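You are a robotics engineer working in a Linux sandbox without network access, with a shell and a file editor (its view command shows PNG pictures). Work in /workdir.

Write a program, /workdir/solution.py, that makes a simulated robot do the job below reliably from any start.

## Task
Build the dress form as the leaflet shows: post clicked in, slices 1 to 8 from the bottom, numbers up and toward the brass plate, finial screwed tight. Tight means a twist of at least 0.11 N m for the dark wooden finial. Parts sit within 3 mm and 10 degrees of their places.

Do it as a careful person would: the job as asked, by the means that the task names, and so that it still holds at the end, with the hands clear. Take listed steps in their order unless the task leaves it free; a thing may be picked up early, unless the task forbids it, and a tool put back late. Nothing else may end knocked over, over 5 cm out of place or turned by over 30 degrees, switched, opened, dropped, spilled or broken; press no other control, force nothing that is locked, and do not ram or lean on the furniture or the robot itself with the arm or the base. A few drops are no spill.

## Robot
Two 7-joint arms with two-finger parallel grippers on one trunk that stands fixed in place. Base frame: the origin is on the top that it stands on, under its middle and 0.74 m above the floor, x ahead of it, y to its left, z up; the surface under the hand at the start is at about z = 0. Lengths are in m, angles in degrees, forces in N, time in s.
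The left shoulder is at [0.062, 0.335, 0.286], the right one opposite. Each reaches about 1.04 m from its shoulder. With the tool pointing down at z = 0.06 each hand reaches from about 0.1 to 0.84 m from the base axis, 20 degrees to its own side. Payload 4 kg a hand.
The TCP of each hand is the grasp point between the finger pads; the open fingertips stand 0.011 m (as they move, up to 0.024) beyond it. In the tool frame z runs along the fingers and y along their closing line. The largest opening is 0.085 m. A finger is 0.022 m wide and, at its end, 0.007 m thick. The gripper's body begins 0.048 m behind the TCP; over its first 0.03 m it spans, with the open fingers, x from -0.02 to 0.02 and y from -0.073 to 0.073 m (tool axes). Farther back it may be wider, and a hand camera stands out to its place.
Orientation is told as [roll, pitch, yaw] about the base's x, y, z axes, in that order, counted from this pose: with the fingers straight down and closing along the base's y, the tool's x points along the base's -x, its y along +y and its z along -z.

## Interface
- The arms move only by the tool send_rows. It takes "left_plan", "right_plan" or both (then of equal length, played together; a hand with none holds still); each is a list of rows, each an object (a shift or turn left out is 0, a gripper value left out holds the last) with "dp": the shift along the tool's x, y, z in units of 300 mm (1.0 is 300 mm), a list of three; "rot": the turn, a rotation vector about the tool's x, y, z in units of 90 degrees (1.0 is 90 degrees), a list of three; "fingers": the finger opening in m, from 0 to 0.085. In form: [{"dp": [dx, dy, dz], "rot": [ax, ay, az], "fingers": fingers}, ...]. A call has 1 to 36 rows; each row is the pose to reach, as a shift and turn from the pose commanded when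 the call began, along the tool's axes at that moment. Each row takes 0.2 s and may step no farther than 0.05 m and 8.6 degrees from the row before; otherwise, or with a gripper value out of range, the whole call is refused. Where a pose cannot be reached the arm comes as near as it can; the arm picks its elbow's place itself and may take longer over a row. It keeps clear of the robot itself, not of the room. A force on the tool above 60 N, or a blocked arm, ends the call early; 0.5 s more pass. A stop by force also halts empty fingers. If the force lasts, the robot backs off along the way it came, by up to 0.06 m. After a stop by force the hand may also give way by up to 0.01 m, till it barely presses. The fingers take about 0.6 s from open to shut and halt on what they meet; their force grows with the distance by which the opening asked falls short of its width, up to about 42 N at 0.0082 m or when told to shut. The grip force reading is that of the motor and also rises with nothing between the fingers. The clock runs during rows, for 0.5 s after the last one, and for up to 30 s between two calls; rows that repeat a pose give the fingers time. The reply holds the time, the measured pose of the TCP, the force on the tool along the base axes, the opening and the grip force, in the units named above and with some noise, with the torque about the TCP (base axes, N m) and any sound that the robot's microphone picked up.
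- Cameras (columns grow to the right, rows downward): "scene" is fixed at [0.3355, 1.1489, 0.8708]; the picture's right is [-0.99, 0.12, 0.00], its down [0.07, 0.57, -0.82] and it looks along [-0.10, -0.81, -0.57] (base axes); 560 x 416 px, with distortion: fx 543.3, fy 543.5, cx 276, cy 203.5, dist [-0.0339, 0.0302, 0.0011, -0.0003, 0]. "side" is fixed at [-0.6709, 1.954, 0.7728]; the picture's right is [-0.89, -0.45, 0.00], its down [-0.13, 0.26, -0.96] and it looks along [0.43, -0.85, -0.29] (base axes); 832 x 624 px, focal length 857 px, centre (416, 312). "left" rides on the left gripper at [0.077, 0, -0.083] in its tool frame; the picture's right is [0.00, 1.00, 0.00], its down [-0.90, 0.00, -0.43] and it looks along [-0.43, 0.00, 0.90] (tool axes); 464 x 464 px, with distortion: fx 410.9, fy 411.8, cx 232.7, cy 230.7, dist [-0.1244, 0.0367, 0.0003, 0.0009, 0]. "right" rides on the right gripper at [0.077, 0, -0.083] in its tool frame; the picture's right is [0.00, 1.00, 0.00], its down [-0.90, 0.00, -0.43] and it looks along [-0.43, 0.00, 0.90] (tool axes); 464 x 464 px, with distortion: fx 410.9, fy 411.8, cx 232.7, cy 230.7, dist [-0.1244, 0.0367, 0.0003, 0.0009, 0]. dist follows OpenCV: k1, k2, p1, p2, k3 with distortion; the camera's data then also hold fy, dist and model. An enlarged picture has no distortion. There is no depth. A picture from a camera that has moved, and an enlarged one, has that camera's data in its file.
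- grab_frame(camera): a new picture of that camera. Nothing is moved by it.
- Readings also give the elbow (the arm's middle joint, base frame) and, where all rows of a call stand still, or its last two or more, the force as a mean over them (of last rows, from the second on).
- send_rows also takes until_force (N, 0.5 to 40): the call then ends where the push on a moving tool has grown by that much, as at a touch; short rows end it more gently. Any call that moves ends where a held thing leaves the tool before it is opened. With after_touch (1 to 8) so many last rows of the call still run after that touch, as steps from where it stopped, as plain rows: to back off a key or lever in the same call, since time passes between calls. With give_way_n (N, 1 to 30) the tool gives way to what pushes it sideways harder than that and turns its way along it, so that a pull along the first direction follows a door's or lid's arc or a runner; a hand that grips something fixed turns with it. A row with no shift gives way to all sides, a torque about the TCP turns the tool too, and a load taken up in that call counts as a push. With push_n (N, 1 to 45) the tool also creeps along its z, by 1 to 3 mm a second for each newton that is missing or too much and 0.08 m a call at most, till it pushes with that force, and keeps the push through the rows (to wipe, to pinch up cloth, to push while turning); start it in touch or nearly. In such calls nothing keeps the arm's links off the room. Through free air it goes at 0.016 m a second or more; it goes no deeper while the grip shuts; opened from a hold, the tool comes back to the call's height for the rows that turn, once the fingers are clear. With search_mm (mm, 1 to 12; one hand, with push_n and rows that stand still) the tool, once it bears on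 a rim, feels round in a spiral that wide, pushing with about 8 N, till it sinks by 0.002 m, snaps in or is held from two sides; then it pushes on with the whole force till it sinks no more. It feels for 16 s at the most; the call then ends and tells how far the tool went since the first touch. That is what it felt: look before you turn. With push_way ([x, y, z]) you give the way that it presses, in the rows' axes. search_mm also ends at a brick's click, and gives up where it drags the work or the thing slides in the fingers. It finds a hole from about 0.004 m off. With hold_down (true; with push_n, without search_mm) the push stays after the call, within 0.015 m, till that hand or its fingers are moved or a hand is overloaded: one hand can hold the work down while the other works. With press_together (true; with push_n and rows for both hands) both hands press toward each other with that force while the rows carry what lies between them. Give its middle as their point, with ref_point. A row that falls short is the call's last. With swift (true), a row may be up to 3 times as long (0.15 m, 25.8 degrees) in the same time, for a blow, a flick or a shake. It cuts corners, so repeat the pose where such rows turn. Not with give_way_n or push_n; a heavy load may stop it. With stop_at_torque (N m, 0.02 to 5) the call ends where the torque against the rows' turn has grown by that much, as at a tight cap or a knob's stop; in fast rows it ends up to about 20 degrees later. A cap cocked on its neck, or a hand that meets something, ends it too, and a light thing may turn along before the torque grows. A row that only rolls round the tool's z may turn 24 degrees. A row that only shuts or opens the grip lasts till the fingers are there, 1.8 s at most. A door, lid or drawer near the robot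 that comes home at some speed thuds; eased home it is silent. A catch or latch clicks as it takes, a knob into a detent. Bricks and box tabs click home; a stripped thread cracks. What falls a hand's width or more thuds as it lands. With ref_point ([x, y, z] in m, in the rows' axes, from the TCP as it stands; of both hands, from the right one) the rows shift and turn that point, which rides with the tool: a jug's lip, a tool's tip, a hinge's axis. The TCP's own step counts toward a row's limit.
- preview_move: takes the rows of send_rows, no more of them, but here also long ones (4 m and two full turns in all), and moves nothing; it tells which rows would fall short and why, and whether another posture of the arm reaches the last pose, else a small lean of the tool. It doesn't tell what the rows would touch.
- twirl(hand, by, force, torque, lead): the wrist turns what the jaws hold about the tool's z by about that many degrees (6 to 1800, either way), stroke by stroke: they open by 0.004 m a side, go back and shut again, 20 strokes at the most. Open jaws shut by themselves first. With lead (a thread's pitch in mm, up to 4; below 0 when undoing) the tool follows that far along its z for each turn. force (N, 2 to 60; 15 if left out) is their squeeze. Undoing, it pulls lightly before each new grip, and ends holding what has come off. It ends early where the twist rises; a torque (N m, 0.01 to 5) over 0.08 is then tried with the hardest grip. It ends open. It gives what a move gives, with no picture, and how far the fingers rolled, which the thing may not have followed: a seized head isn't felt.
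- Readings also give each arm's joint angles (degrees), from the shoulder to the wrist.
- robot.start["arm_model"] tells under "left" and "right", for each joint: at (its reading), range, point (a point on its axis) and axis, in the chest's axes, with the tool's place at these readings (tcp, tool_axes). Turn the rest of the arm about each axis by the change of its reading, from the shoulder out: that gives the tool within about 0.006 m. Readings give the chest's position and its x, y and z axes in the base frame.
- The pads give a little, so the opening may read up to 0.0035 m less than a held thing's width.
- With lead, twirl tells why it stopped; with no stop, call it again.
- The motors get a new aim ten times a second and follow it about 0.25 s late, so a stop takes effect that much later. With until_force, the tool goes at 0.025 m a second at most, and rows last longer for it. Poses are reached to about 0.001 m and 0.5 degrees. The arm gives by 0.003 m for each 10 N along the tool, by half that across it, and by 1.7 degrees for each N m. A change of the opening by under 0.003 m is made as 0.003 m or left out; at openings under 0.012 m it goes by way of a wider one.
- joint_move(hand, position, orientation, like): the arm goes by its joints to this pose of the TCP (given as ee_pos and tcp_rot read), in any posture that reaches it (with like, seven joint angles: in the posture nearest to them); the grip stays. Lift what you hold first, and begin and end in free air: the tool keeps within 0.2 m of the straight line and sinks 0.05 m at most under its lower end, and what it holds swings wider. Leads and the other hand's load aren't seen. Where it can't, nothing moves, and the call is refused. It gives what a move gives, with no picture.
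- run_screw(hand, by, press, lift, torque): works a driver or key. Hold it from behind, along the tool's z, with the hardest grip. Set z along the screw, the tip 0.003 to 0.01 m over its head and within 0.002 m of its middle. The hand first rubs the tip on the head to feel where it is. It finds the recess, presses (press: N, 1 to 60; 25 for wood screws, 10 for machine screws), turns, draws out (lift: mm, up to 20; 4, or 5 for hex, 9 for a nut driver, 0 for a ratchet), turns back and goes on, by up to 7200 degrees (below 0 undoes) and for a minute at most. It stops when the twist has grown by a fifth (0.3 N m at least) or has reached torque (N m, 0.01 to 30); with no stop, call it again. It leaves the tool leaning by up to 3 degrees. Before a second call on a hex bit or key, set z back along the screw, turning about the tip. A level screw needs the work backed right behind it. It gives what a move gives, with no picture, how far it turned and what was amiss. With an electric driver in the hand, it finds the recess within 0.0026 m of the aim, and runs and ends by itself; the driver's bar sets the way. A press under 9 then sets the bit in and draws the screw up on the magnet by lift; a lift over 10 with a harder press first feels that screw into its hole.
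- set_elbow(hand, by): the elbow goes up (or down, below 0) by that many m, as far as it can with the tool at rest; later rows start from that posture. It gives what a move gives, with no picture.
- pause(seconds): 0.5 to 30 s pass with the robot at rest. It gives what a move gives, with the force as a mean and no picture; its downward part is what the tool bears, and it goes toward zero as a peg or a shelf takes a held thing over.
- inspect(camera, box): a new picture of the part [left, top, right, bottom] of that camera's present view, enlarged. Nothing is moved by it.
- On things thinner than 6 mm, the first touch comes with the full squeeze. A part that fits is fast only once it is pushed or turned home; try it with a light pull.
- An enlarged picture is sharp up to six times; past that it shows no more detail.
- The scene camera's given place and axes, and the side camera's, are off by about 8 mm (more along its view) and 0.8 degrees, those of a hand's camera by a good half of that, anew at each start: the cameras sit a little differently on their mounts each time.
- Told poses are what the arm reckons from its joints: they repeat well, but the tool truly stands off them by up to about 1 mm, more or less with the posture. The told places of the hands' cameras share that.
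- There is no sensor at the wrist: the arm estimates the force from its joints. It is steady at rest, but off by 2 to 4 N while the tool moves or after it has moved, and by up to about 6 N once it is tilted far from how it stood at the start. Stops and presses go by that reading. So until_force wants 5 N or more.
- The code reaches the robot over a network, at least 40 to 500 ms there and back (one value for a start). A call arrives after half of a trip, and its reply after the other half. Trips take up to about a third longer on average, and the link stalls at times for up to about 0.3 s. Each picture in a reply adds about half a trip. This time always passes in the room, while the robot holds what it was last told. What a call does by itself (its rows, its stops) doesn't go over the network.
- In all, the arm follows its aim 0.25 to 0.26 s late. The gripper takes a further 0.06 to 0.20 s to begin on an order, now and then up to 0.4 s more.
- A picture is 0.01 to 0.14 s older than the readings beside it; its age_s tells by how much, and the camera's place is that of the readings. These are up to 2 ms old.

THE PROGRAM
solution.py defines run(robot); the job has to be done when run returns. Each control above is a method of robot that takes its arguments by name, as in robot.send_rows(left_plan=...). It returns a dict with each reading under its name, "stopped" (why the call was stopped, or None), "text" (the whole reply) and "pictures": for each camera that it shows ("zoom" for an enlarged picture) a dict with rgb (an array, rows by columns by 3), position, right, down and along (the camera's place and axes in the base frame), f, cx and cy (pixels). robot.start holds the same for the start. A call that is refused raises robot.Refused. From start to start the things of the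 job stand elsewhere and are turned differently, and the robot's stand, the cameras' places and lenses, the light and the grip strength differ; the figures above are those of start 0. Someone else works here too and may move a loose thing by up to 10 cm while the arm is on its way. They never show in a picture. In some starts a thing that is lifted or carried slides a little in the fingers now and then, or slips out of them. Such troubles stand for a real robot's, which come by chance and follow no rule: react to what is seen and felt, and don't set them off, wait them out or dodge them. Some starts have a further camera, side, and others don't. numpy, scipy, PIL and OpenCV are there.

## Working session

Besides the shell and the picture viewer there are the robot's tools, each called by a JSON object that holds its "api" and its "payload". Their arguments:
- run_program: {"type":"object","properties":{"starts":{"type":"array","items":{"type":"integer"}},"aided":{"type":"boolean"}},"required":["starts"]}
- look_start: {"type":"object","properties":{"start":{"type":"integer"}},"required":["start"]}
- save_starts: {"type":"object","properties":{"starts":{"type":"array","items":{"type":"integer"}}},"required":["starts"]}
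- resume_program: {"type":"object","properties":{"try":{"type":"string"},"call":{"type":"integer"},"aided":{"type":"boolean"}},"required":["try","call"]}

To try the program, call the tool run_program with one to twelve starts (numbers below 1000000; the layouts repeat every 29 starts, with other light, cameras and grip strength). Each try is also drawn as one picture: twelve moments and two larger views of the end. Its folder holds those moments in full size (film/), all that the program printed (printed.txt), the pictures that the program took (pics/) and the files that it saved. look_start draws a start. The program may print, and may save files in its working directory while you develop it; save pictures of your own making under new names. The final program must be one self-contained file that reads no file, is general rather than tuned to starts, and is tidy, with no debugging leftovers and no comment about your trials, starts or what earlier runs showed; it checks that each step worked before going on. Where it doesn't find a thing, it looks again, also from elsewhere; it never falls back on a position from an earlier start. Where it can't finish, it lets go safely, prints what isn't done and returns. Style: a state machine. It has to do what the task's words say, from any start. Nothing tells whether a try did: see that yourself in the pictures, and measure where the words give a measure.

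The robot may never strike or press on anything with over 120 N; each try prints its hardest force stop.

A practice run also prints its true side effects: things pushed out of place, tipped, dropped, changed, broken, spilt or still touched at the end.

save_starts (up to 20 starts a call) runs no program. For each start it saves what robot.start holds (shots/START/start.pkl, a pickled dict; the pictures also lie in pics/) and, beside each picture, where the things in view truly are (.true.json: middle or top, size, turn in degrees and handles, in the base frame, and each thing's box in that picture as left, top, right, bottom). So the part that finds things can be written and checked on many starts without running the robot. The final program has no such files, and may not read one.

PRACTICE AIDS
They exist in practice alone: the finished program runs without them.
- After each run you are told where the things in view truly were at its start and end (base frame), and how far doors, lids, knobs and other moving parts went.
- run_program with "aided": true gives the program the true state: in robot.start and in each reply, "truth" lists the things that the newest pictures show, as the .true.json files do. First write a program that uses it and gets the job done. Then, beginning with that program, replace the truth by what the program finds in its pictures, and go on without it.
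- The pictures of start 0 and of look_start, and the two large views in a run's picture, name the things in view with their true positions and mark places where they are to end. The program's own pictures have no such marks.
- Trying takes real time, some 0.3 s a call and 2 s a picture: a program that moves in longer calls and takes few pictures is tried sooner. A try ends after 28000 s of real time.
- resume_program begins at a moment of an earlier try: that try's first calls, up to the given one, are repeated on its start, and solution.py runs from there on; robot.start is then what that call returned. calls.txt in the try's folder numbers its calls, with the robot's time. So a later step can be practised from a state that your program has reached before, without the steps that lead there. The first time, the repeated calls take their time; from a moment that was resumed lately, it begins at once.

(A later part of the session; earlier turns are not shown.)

{"api": "run_program", "payload": {"starts": [214,215,216,217,218,219,220,221,222,223]}}

```text
start 214: the program ran to its end; ended at 1243 s after 481 calls; force stops 0; side effects: none; picture: runs/046_start214/film.png
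truly, at the start (base frame, m): dress form foot middle [0.308, -0.034, 0.014], turned -180.0 degrees; long dark sleeve middle [0.435, 0.048, 0.022], turned -95.0 degrees; dress form slice middle [0.256, -0.37, 0.017], turned -1.0 degrees; dress form slice middle [0.357, 0.246, 0.017], turned 20.0 degrees; dress form slice middle [0.242, 0.126, 0.017], turned 180.0 degrees; dress form slice middle [0.362, -0.217, 0.017], turned -98.0 degrees; dress form slice middle [0.238, 0.248, 0.017], turned -151.0 degrees; dress form slice middle [0.372, -0.342, 0.017], turned 84.0 degrees; dress form slice middle [0.359, 0.132, 0.017], turned -86.0 degrees; dress form slice middle [0.275, -0.194, 0.017], turned 79.0 degrees; short pale neck middle [0.482, -0.254, 0.017], turned 91.0 degrees; brass neck disc middle [0.5, -0.387, 0.01], turned -120.0 degrees; flat metal post middle [0.466, 0.18, 0.015], turned -144.0 degrees; dark wooden finial middle [0.503, -0.212, 0.014], turned -5.0 degrees; dress form leaflet middle [0.623, -0.03, 0.133], turned -90.0 degrees; post board middle [0.358, 0.195, 0.016], turned -90.0 degrees
truly, at the end (base frame, m): dress form foot middle [0.308, -0.034, 0.014], turned 179.0 degrees; long dark sleeve middle [0.309, -0.034, 0.05], turned -46.0 degrees; dress form slice middle [0.308, -0.035, 0.077], turned 180.0 degrees; dress form slice middle [0.308, -0.035, 0.095], turned 179.0 degrees; dress form slice middle [0.308, -0.035, 0.113], turned 179.0 degrees; dress form slice middle [0.308, -0.032, 0.131], turned 178.0 degrees; dress form slice middle [0.308, -0.029, 0.149], turned 179.0 degrees; dress form slice middle [0.308, -0.029, 0.167], turned 178.0 degrees; dress form slice middle [0.308, -0.031, 0.185], turned 178.0 degrees; dress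 form slice middle [0.308, -0.034, 0.203], turned 179.0 degrees; short pale neck middle [0.308, -0.034, 0.221], turned 145.0 degrees; brass neck disc middle [0.309, -0.034, 0.234], turned -47.0 degrees; flat metal post middle [0.308, -0.034, 0.128], turned -1.0 degrees; dark wooden finial middle [0.308, -0.034, 0.255], turned 164.0 degrees
slice 6: it slipped out of the fingers
finial: no clear way for the right arm
The dress form is built.

start 215: the program ran to its end; ended at 1006 s after 446 calls; force stops 0; side effects: none; picture: runs/046_start215/film.png
truly, at the start (base frame, m): dress form foot middle [0.23, -0.231, 0.014], turned 11.0 degrees; long dark sleeve middle [0.47, 0.151, 0.015], turned -5.0 degrees; dress form slice middle [0.235, -0.525, 0.017], turned -68.0 degrees; dress form slice middle [0.361, 0.057, 0.017], turned 90.0 degrees; dress form slice middle [0.254, -0.089, 0.017], turned 147.0 degrees; dress form slice middle [0.374, -0.425, 0.017], turned -7.0 degrees; dress form slice middle [0.214, 0.099, 0.014], turned -58.0 degrees; dress form slice middle [0.428, -0.539, 0.017], turned -88.0 degrees; dress form slice middle [0.359, -0.068, 0.017], turned -86.0 degrees; dress form slice middle [0.24, -0.37, 0.017], turned 161.0 degrees; short pale neck middle [0.49, -0.58, 0.017], turned 109.0 degrees; brass neck disc middle [0.401, -0.337, 0.012], turned -27.0 degrees; flat metal post middle [0.492, -0.008, 0.015], turned -180.0 degrees; dark wooden finial middle [0.47, -0.425, 0.022], turned -104.0 degrees; finial board middle [0.368, -0.46, 0.009], turned -90.0 degrees; post board middle [0.358, -0.005, 0.016], turned -90.0 degrees
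truly, at the end (base frame, m): dress form foot middle [0.23, -0.229, 0.014], turned 9.0 degrees; long dark sleeve middle [0.23, -0.23, 0.05], turned 96.0 degrees; dress form slice middle [0.23, -0.228, 0.077], turned 10.0 degrees; dress form slice middle [0.23, -0.229, 0.095], turned 10.0 degrees; dress form slice middle [0.229, -0.228, 0.113], turned 10.0 degrees; dress form slice middle [0.231, -0.231, 0.131], turned 10.0 degrees; dress form slice middle [0.23, -0.234, 0.149], turned 10.0 degrees; dress form slice middle [0.231, -0.233, 0.166], turned 10.0 degrees; dress form slice middle [0.23, -0.232, 0.184], turned 9.0 degrees; dress form slice middle [0.23, -0.229, 0.202], turned 9.0 degrees; short pale neck middle [0.23, -0.228, 0.22], turned -160.0 degrees; brass neck disc middle [0.231, -0.229, 0.233], turned -41.0 degrees; flat metal post middle [0.23, -0.229, 0.128], turned 10.0 degrees; dark wooden finial middle [0.23, -0.229, 0.254], turned 68.0 degrees
The dress form is built.

start 216: the program ran to its end; ended at 1114 s after 445 calls; force stops 0; side effects: none; picture: runs/046_start216/film.png
truly, at the start (base frame, m): dress form foot middle [0.229, -0.025, 0.014], turned -179.0 degrees; long dark sleeve middle [0.437, 0.211, 0.026], turned -141.0 degrees; dress form slice middle [0.271, -0.317, 0.017], turned -90.0 degrees; dress form slice middle [0.346, 0.313, 0.017], turned -168.0 degrees; dress form slice middle [0.24, 0.137, 0.017], turned -172.0 degrees; dress form slice middle [0.367, -0.201, 0.017], turned 117.0 degrees; dress form slice middle [0.221, 0.265, 0.016], turned -17.0 degrees; dress form slice middle [0.372, -0.331, 0.017], turned -118.0 degrees; dress form slice middle [0.372, 0.128, 0.017], turned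 -169.0 degrees; dress form slice middle [0.218, -0.204, 0.016], turned 27.0 degrees; short pale neck middle [0.471, -0.308, 0.017], turned -84.0 degrees; brass neck disc middle [0.495, -0.254, 0.01], turned 85.0 degrees; flat metal post middle [0.468, 0.322, 0.015], turned 166.0 degrees; dark wooden finial middle [0.499, -0.376, 0.015], turned -10.0 degrees; dress form leaflet middle [0.623, -0.03, 0.133], turned -90.0 degrees; post board middle [0.358, 0.195, 0.016], turned -90.0 degrees
truly, at the end (base frame, m): dress form foot middle [0.228, -0.025, 0.014], turned -178.0 degrees; long dark sleeve middle [0.228, -0.025, 0.05], turned 1.0 degrees; dress form slice middle [0.228, -0.026, 0.077], turned -179.0 degrees; dress form slice middle [0.228, -0.026, 0.095], turned -179.0 degrees; dress form slice middle [0.228, -0.026, 0.113], turned -179.0 degrees; dress form slice middle [0.228, -0.024, 0.131], turned -179.0 degrees; dress form slice middle [0.229, -0.02, 0.149], turned -178.0 degrees; dress form slice middle [0.229, -0.021, 0.167], turned -179.0 degrees; dress form slice middle [0.228, -0.022, 0.185], turned -178.0 degrees; dress form slice middle [0.229, -0.025, 0.203], turned -179.0 degrees; short pale neck middle [0.228, -0.025, 0.221], turned -3.0 degrees; brass neck disc middle [0.228, -0.025, 0.234], turned 128.0 degrees; flat metal post middle [0.228, -0.025, 0.128], turned 2.0 degrees; dark wooden finial middle [0.228, -0.025, 0.255], turned 96.0 degrees
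finial: it does not lie where it did
finial: no clear way for the right arm
The dress form is built.

start 217: the program ran to its end; ended at 1058 s after 434 calls; force stops 0; side effects: none; picture: runs/046_start217/film.png
truly, at the start (base frame, m): dress form foot middle [0.241, -0.041, 0.014], turned -92.0 degrees; long dark sleeve middle [0.448, 0.213, 0.026], turned -117.0 degrees; dress form slice middle [0.271, -0.317, 0.017], turned -90.0 degrees; dress form slice middle [0.361, 0.258, 0.017], turned 90.0 degrees; dress form slice middle [0.217, 0.132, 0.015], turned -156.0 degrees; dress form slice middle [0.35, -0.165, 0.017], turned 124.0 degrees; dress form slice middle [0.252, 0.244, 0.017], turned -60.0 degrees; dress form slice middle [0.384, -0.294, 0.017], turned 86.0 degrees; dress form slice middle [0.359, 0.132, 0.017], turned -86.0 degrees; dress form slice middle [0.27, -0.192, 0.017], turned -84.0 degrees; short pale neck middle [0.448, -0.335, 0.017], turned 90.0 degrees; brass neck disc middle [0.473, -0.225, 0.012], turned -163.0 degrees; flat metal post middle [0.501, 0.132, 0.013], turned 0.0 degrees; dark wooden finial middle [0.462, -0.042, 0.013], turned -69.0 degrees; dress form leaflet middle [0.623, -0.03, 0.133], turned -90.0 degrees; finial board middle [0.358, -0.255, 0.009], turned -90.0 degrees
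truly, at the end (base frame, m): dress form foot middle [0.241, -0.04, 0.014], turned -93.0 degrees; long dark sleeve middle [0.24, -0.04, 0.05], turned -51.0 degrees; dress form slice middle [0.242, -0.041, 0.077], turned -95.0 degrees; dress form slice middle [0.243, -0.041, 0.095], turned -94.0 degrees; dress form slice middle [0.242, -0.041, 0.113], turned -95.0 degrees; dress form slice middle [0.24, -0.04, 0.131], turned -94.0 degrees; dress form slice middle [0.237, -0.04, 0.149], turned -94.0 degrees; dress form slice middle [0.237, -0.041, 0.166], turned -94.0 degrees; dress form slice middle [0.239, -0.041, 0.184], turned -94.0 degrees; dress form slice middle [0.242, -0.041, 0.202], turned -95.0 degrees; short pale neck middle [0.242, -0.041, 0.22], turned 152.0 degrees; brass neck disc middle [0.242, -0.04, 0.233], turned 177.0 degrees; flat metal post middle [0.241, -0.04, 0.128], turned 86.0 degrees; dark wooden finial middle [0.241, -0.04, 0.254], turned 172.0 degrees
The dress form is built.

start 218: the program ran to its end; ended at 979 s after 424 calls; force stops 0; side effects: none; picture: runs/046_start218/film.png
truly, at the start (base frame, m): dress form foot middle [0.34, -0.127, 0.014], turned 73.0 degrees; long dark sleeve middle [0.515, 0.183, 0.015], turned -90.0 degrees; dress form slice middle [0.232, -0.411, 0.017], turned 139.0 degrees; dress form slice middle [0.356, 0.164, 0.017], turned 91.0 degrees; dress form slice middle [0.235, 0.061, 0.017], turned 88.0 degrees; dress form slice middle [0.361, -0.292, 0.017], turned -100.0 degrees; dress form slice middle [0.261, 0.162, 0.017], turned -95.0 degrees; dress form slice middle [0.365, -0.402, 0.017], turned 128.0 degrees; dress form slice middle [0.357, 0.038, 0.017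], turned -85.0 degrees; dress form slice middle [0.268, -0.271, 0.017], turned 104.0 degrees; short pale neck middle [0.494, -0.241, 0.015], turned 46.0 degrees; brass neck disc middle [0.382, -0.496, 0.009], turned -85.0 degrees; flat metal post middle [0.458, 0.106, 0.015], turned 178.0 degrees; dark wooden finial middle [0.424, -0.248, 0.022], turned -107.0 degrees; dress form leaflet middle [0.624, -0.118, 0.133], turned -89.0 degrees; post board middle [0.354, 0.101, 0.016], turned -89.0 degrees
truly, at the end (base frame, m): dress form foot middle [0.34, -0.127, 0.014], turned 73.0 degrees; long dark sleeve middle [0.341, -0.127, 0.05], turned 129.0 degrees; dress form slice middle [0.339, -0.127, 0.077], turned 75.0 degrees; dress form slice middle [0.339, -0.127, 0.095], turned 72.0 degrees; dress form slice middle [0.339, -0.127, 0.113], turned 75.0 degrees; dress form slice middle [0.341, -0.127, 0.131], turned 75.0 degrees; dress form slice middle [0.344, -0.128, 0.149], turned 74.0 degrees; dress form slice middle [0.343, -0.129, 0.167], turned 73.0 degrees; dress form slice middle [0.343, -0.127, 0.185], turned 74.0 degrees; dress form slice middle [0.34, -0.127, 0.203], turned 74.0 degrees; short pale neck middle [0.341, -0.127, 0.221], turned 16.0 degrees; brass neck disc middle [0.34, -0.127, 0.234], turned 18.0 degrees; flat metal post middle [0.34, -0.127, 0.128], turned 74.0 degrees; dark wooden finial middle [0.34, -0.127, 0.255], turned 52.0 degrees
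The dress form is built.

start 219: the program ran to its end; ended at 1145 s after 464 calls; force stops 0; side effects: none; picture: runs/046_start219/film.png
truly, at the start (base frame, m): dress form foot middle [0.353, -0.132, 0.014], turned 145.0 degrees; long dark sleeve middle [0.45, 0.03, 0.026], turned 90.0 degrees; dress form slice middle [0.22, -0.429, 0.016], turned -171.0 degrees; dress form slice middle [0.359, 0.207, 0.017], turned -23.0 degrees; dress form slice middle [0.233, 0.066, 0.017], turned -62.0 degrees; dress form slice middle [0.395, -0.266, 0.017], turned 50.0 degrees; dress form slice middle [0.237, 0.171, 0.017], turned -32.0 degrees; dress form slice middle [0.368, -0.382, 0.017], turned 167.0 degrees; dress form slice middle [0.359, 0.032, 0.017], turned -86.0 degrees; dress form slice middle [0.288, -0.302, 0.017], turned 177.0 degrees; short pale neck middle [0.497, -0.435, 0.014], turned 108.0 degrees; brass neck disc middle [0.466, -0.368, 0.012], turned 18.0 degrees; flat metal post middle [0.493, 0.091, 0.015], turned 76.0 degrees; dark wooden finial middle [0.499, -0.231, 0.016], turned -2.0 degrees; dress form leaflet middle [0.623, -0.13, 0.133], turned -90.0 degrees; post board middle [0.358, 0.095, 0.016], turned -90.0 degrees
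truly, at the end (base frame, m): dress form foot middle [0.353, -0.132, 0.014], turned 145.0 degrees; long dark sleeve middle [0.352, -0.131, 0.05], turned 100.0 degrees; dress form slice middle [0.352, -0.132, 0.077], turned 146.0 degrees; dress form slice middle [0.353, -0.133, 0.095], turned 145.0 degrees; dress form slice middle [0.353, -0.132, 0.113], turned 145.0 degrees; dress form slice middle [0.354, -0.131, 0.131], turned 145.0 degrees; dress form slice middle [0.356, -0.129, 0.149], turned 146.0 degrees; dress form slice middle [0.356, -0.128, 0.167], turned 145.0 degrees; dress form slice middle [0.355, -0.129, 0.185], turned 145.0 degrees; dress form slice middle [0.353, -0.132, 0.203], turned 145.0 degrees; short pale neck middle [0.353, -0.131, 0.221], turned -167.0 degrees; brass neck disc middle [0.353, -0.132, 0.234], turned 79.0 degrees; flat metal post middle [0.353, -0.132, 0.128], turned 145.0 degrees; dark wooden finial middle [0.353, -0.132, 0.255], turned -86.0 degrees
sleeve: it does not lie where it did
finial: it does not lie where it did
The dress form is built.

start 220: the program ran to its end; ended at 1096 s after 475 calls; force stops 0; side effects: none; picture: runs/046_start220/film.png
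truly, at the start (base frame, m): dress form foot middle [0.325, -0.028, 0.014], turned -85.0 degrees; long dark sleeve middle [0.512, 0.18, 0.022], turned -97.0 degrees; dress form slice middle [0.255, -0.34, 0.017], turned 89.0 degrees; dress form slice middle [0.361, 0.258, 0.017], turned 90.0 degrees; dress form slice middle [0.271, 0.133, 0.017], turned -82.0 degrees; dress form slice middle [0.37, -0.167, 0.017], turned -8.0 degrees; dress form slice middle [0.266, 0.258, 0.017], turned -96.0 degrees; dress form slice middle [0.364, -0.32, 0.017], turned 81.0 degrees; dress form slice middle [0.359, 0.132, 0.017], turned -86.0 degrees; dress form slice middle [0.237, -0.179, 0.017], turned 146.0 degrees; short pale neck middle [0.462, -0.399, 0.014], turned -157.0 degrees; brass neck disc middle [0.494, -0.245, 0.01], turned 163.0 degrees; flat metal post middle [0.503, 0.043, 0.01], turned -7.0 degrees; dark wooden finial middle [0.474, -0.149, 0.022], turned 33.0 degrees; post board middle [0.358, 0.195, 0.016], turned -90.0 degrees; dress form leaflet middle [0.623, -0.03, 0.133], turned -90.0 degrees
truly, at the end (base frame, m): dress form foot middle [0.325, -0.027, 0.014], turned -86.0 degrees; long dark sleeve middle [0.325, -0.027, 0.05], turned -152.0 degrees; dress form slice middle [0.327, -0.028, 0.077], turned -87.0 degrees; dress form slice middle [0.326, -0.028, 0.095], turned -87.0 degrees; dress form slice middle [0.326, -0.028, 0.113], turned -87.0 degrees; dress form slice middle [0.324, -0.027, 0.131], turned -87.0 degrees; dress form slice middle [0.321, -0.027, 0.149], turned -88.0 degrees; dress form slice middle [0.322, -0.027, 0.167], turned -88.0 degrees; dress form slice middle [0.322, -0.028, 0.185], turned -87.0 degrees; dress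 form slice middle [0.325, -0.027, 0.203], turned -87.0 degrees; short pale neck middle [0.324, -0.027, 0.221], turned -59.0 degrees; brass neck disc middle [0.325, -0.026, 0.234], turned -177.0 degrees; flat metal post middle [0.325, -0.027, 0.128], turned -87.0 degrees; dark wooden finial middle [0.325, -0.027, 0.255], turned -101.0 degrees
The dress form is built.

start 221: the program ran to its end; ended at 1344 s after 645 calls; force stops 0; side effects: none; picture: runs/046_start221/film.png
truly, at the start (base frame, m): dress form foot middle [0.29, -0.229, 0.014], turned -74.0 degrees; long dark sleeve middle [0.458, 0.106, 0.026], turned -140.0 degrees; dress form slice middle [0.232, -0.522, 0.017], turned -99.0 degrees; dress form slice middle [0.361, 0.058, 0.017], turned 90.0 degrees; dress form slice middle [0.216, -0.05, 0.015], turned 91.0 degrees; dress form slice middle [0.337, -0.358, 0.017], turned -90.0 degrees; dress form slice middle [0.218, 0.055, 0.015], turned -80.0 degrees; dress form slice middle [0.38, -0.456, 0.017], turned 3.0 degrees; dress form slice middle [0.359, -0.068, 0.017], turned -86.0 degrees; dress form slice middle [0.214, -0.427, 0.015], turned 166.0 degrees; short pale neck middle [0.434, -0.329, 0.017], turned 79.0 degrees; brass neck disc middle [0.495, -0.539, 0.01], turned 114.0 degrees; flat metal post middle [0.492, -0.106, 0.015], turned -46.0 degrees; dark wooden finial middle [0.484, -0.373, 0.022], turned -159.0 degrees; finial board middle [0.358, -0.455, 0.009], turned -90.0 degrees; dress form leaflet middle [0.625, -0.213, 0.133], turned -90.0 degrees
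truly, at the end (base frame, m): dress form foot middle [0.291, -0.229, 0.014], turned -75.0 degrees; long dark sleeve middle [0.291, -0.229, 0.05], turned 121.0 degrees; dress form slice middle [0.292, -0.228, 0.077], turned -75.0 degrees; dress form slice middle [0.292, -0.229, 0.095], turned -75.0 degrees; dress form slice middle [0.292, -0.229, 0.113], turned -75.0 degrees; dress form slice middle [0.29, -0.229, 0.131], turned -74.0 degrees; dress form slice middle [0.287, -0.23, 0.149], turned -75.0 degrees; dress form slice middle [0.287, -0.23, 0.167], turned -74.0 degrees; dress form slice middle [0.288, -0.229, 0.185], turned -74.0 degrees; dress form slice middle [0.291, -0.229, 0.203], turned -75.0 degrees; short pale neck middle [0.291, -0.228, 0.221], turned 125.0 degrees; brass neck disc middle [0.291, -0.229, 0.234], turned -167.0 degrees; flat metal post middle [0.291, -0.229, 0.128], turned 105.0 degrees; dark wooden finial middle [0.291, -0.229, 0.255], turned 31.0 degrees
sleeve: it does not go down the post
slice 7: the right arm was stopped on its way: stopped (right hand): the held thing left the tool; the commanded pose is now the measured one
disc: it does not go in
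The dress form is built.

start 222: the program ran to its end; ended at 1240 s after 512 calls; force stops 0; side effects: none; picture: runs/046_start222/film.png
truly, at the start (base frame, m): dress form foot middle [0.265, -0.122, 0.014], turned -82.0 degrees; long dark sleeve middle [0.421, 0.24, 0.022], turned 66.0 degrees; dress form slice middle [0.249, -0.437, 0.017], turned -152.0 degrees; dress form slice middle [0.361, 0.158, 0.017], turned 90.0 degrees; dress form slice middle [0.234, 0.019, 0.017], turned 176.0 degrees; dress form slice middle [0.356, -0.33, 0.017], turned 169.0 degrees; dress form slice middle [0.263, 0.211, 0.017], turned 66.0 degrees; dress form slice middle [0.366, -0.418, 0.017], turned 82.0 degrees; dress form slice middle [0.341, 0.041, 0.017], turned 79.0 degrees; dress form slice middle [0.27, -0.292, 0.017], turned -84.0 degrees; short pale neck middle [0.444, -0.378, 0.017], turned -108.0 degrees; brass neck disc middle [0.502, -0.464, 0.008], turned 1.0 degrees; flat metal post middle [0.45, -0.022, 0.015], turned 88.0 degrees; dark wooden finial middle [0.433, -0.226, 0.022], turned -10.0 degrees; post board middle [0.358, 0.095, 0.016], turned -90.0 degrees; finial board middle [0.358, -0.355, 0.009], turned -90.0 degrees
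truly, at the end (base frame, m): dress form foot middle [0.264, -0.121, 0.014], turned -83.0 degrees; long dark sleeve middle [0.263, -0.122, 0.05], turned -166.0 degrees; dress form slice middle [0.265, -0.122, 0.077], turned -82.0 degrees; dress form slice middle [0.265, -0.122, 0.095], turned -83.0 degrees; dress form slice middle [0.266, -0.122, 0.113], turned -83.0 degrees; dress form slice middle [0.262, -0.121, 0.131], turned -83.0 degrees; dress form slice middle [0.26, -0.122, 0.149], turned -84.0 degrees; dress form slice middle [0.261, -0.122, 0.167], turned -82.0 degrees; dress form slice middle [0.261, -0.122, 0.185], turned -84.0 degrees; dress form slice middle [0.265, -0.122, 0.203], turned -84.0 degrees; short pale neck middle [0.263, -0.121, 0.221], turned -152.0 degrees; brass neck disc middle [0.264, -0.121, 0.234], turned 78.0 degrees; flat metal post middle [0.264, -0.121, 0.128], turned 97.0 degrees; dark wooden finial middle [0.264, -0.121, 0.255], turned -65.0 degrees
slice 3: the right arm was stopped on its way: stopped (right hand): the held thing left the tool; the commanded pose is now the measured one
finial: it does not lie where it did
finial: no clear way for the right arm
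finial: the right arm was stopped on its way: stopped (right hand): the held thing left the tool; the commanded pose is now the measured one
The dress form is built.

start 223: the program ran to its end; ended at 1250 s after 495 calls; force stops 0; side effects: none; picture: runs/046_start223/film.png
truly, at the start (base frame, m): dress form foot middle [0.273, -0.025, 0.014], turned -15.0 degrees; long dark sleeve middle [0.504, 0.224, 0.022], turned 33.0 degrees; dress form slice middle [0.224, -0.373, 0.016], turned -161.0 degrees; dress form slice middle [0.345, 0.275, 0.017], turned -127.0 degrees; dress form slice middle [0.238, 0.14, 0.017], turned 179.0 degrees; dress form slice middle [0.334, -0.22, 0.017], turned -24.0 degrees; dress form slice middle [0.215, 0.254, 0.015], turned 119.0 degrees; dress form slice middle [0.39, -0.315, 0.017], turned -10.0 degrees; dress form slice middle [0.359, 0.132, 0.017], turned -86.0 degrees; dress form slice middle [0.214, -0.226, 0.015], turned -38.0 degrees; short pale neck middle [0.444, -0.114, 0.013], turned -37.0 degrees; brass neck disc middle [0.497, -0.285, 0.009], turned 12.0 degrees; flat metal post middle [0.459, 0.309, 0.015], turned 118.0 degrees; dark wooden finial middle [0.459, -0.199, 0.022], turned -6.0 degrees; post board middle [0.358, 0.195, 0.016], turned -90.0 degrees; dress form leaflet middle [0.624, -0.031, 0.133], turned -91.0 degrees
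truly, at the end (base frame, m): dress form foot middle [0.273, -0.022, 0.014], turned -20.0 degrees; long dark sleeve middle [0.272, -0.022, 0.05], turned 171.0 degrees; dress form slice middle [0.273, -0.021, 0.077], turned -20.0 degrees; dress form slice middle [0.273, -0.021, 0.095], turned -20.0 degrees; dress form slice middle [0.273, -0.021, 0.113], turned -20.0 degrees; dress form slice middle [0.272, -0.024, 0.131], turned -20.0 degrees; dress form slice middle [0.272, -0.026, 0.149], turned -21.0 degrees; dress form slice middle [0.271, -0.026, 0.167], turned -21.0 degrees; dress form slice middle [0.273, -0.025, 0.185], turned -20.0 degrees; dress form slice middle [0.273, -0.022, 0.203], turned -20.0 degrees; short pale neck middle [0.274, -0.022, 0.221], turned -51.0 degrees; brass neck disc middle [0.274, -0.022, 0.234], turned 31.0 degrees; flat metal post middle [0.273, -0.022, 0.128], turned -20.0 degrees; dark wooden finial middle [0.273, -0.022, 0.255], turned -93.0 degrees
slice 5: the fingers did not get hold of it
The dress form is built.
```

```bash
cd /workdir && ls runs/046_start214 runs/046_start214/film | head -40; ls runs/046_start214/pics | tail -5; python3 - <<'E'
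from PIL import Image, ImageDraw
import glob
ims=[]
for s in range(214,224):
    f=sorted(glob.glob(f'runs/046_start{s}/film/*'))
    print(s,[x.split('/')[-1] for x in f[-3:]])
E
```

```text
runs/046_start214:
calls.txt
film
film.png
pics
printed.txt
solution.py

runs/046_start214/film:
00_0s.png
01_34s.png
02_75s.png
03_125s.png
04_202s.png
05_283s.png
06_402s.png
07_558s.png
08_766s.png
09_897s.png
10_1052s.png
11_1243s.png
509_zoom.png
512_zoom.json
512_zoom.png
533_zoom.json
533_zoom.png
214 ['09_897s.png', '10_1052s.png', '11_1243s.png']
215 ['09_617s.png', '10_762s.png', '11_1006s.png']
216 ['09_659s.png', '10_951s.png', '11_1114s.png']
217 ['09_661s.png', '10_813s.png', '11_1058s.png']
218 ['09_660s.png', '10_923s.png', '11_979s.png']
219 ['09_821s.png', '10_998s.png', '11_1145s.png']
220 ['09_687s.png', '10_1032s.png', '11_1096s.png']
221 ['09_972s.png', '10_1136s.png', '11_1344s.png']
222 ['09_761s.png', '10_974s.png', '11_1240s.png']
223 ['09_835s.png', '10_1183s.png', '11_1250s.png']
```

```bash
cd /workdir && python3 - <<'E'
from PIL import Image, ImageDraw
import glob
W,H=400,300
sheet=Image.new('RGB',(5*W,4*H))
for i,s in enumerate(range(214,224)):
    a=Image.open(sorted(glob.glob(f'runs/046_start{s}/film/*'))[-1]).convert('RGB').resize((W,H))
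    b=Image.open(sorted(glob.glob(f'runs/046_start{s}/pics/*zoom.png'))[-1]).convert('RGB').resize((H,H))
    x,y=(i%5)*W,(i//5)*2*H
    sheet.paste(a,(x,y)); sheet.paste(b,(x+50,y+H))
    ImageDraw.Draw(sheet).text((x+4,y+4),str(s),fill=(255,255,0))
sheet.save('ends046.png')
E
```

```text
(no output)
```

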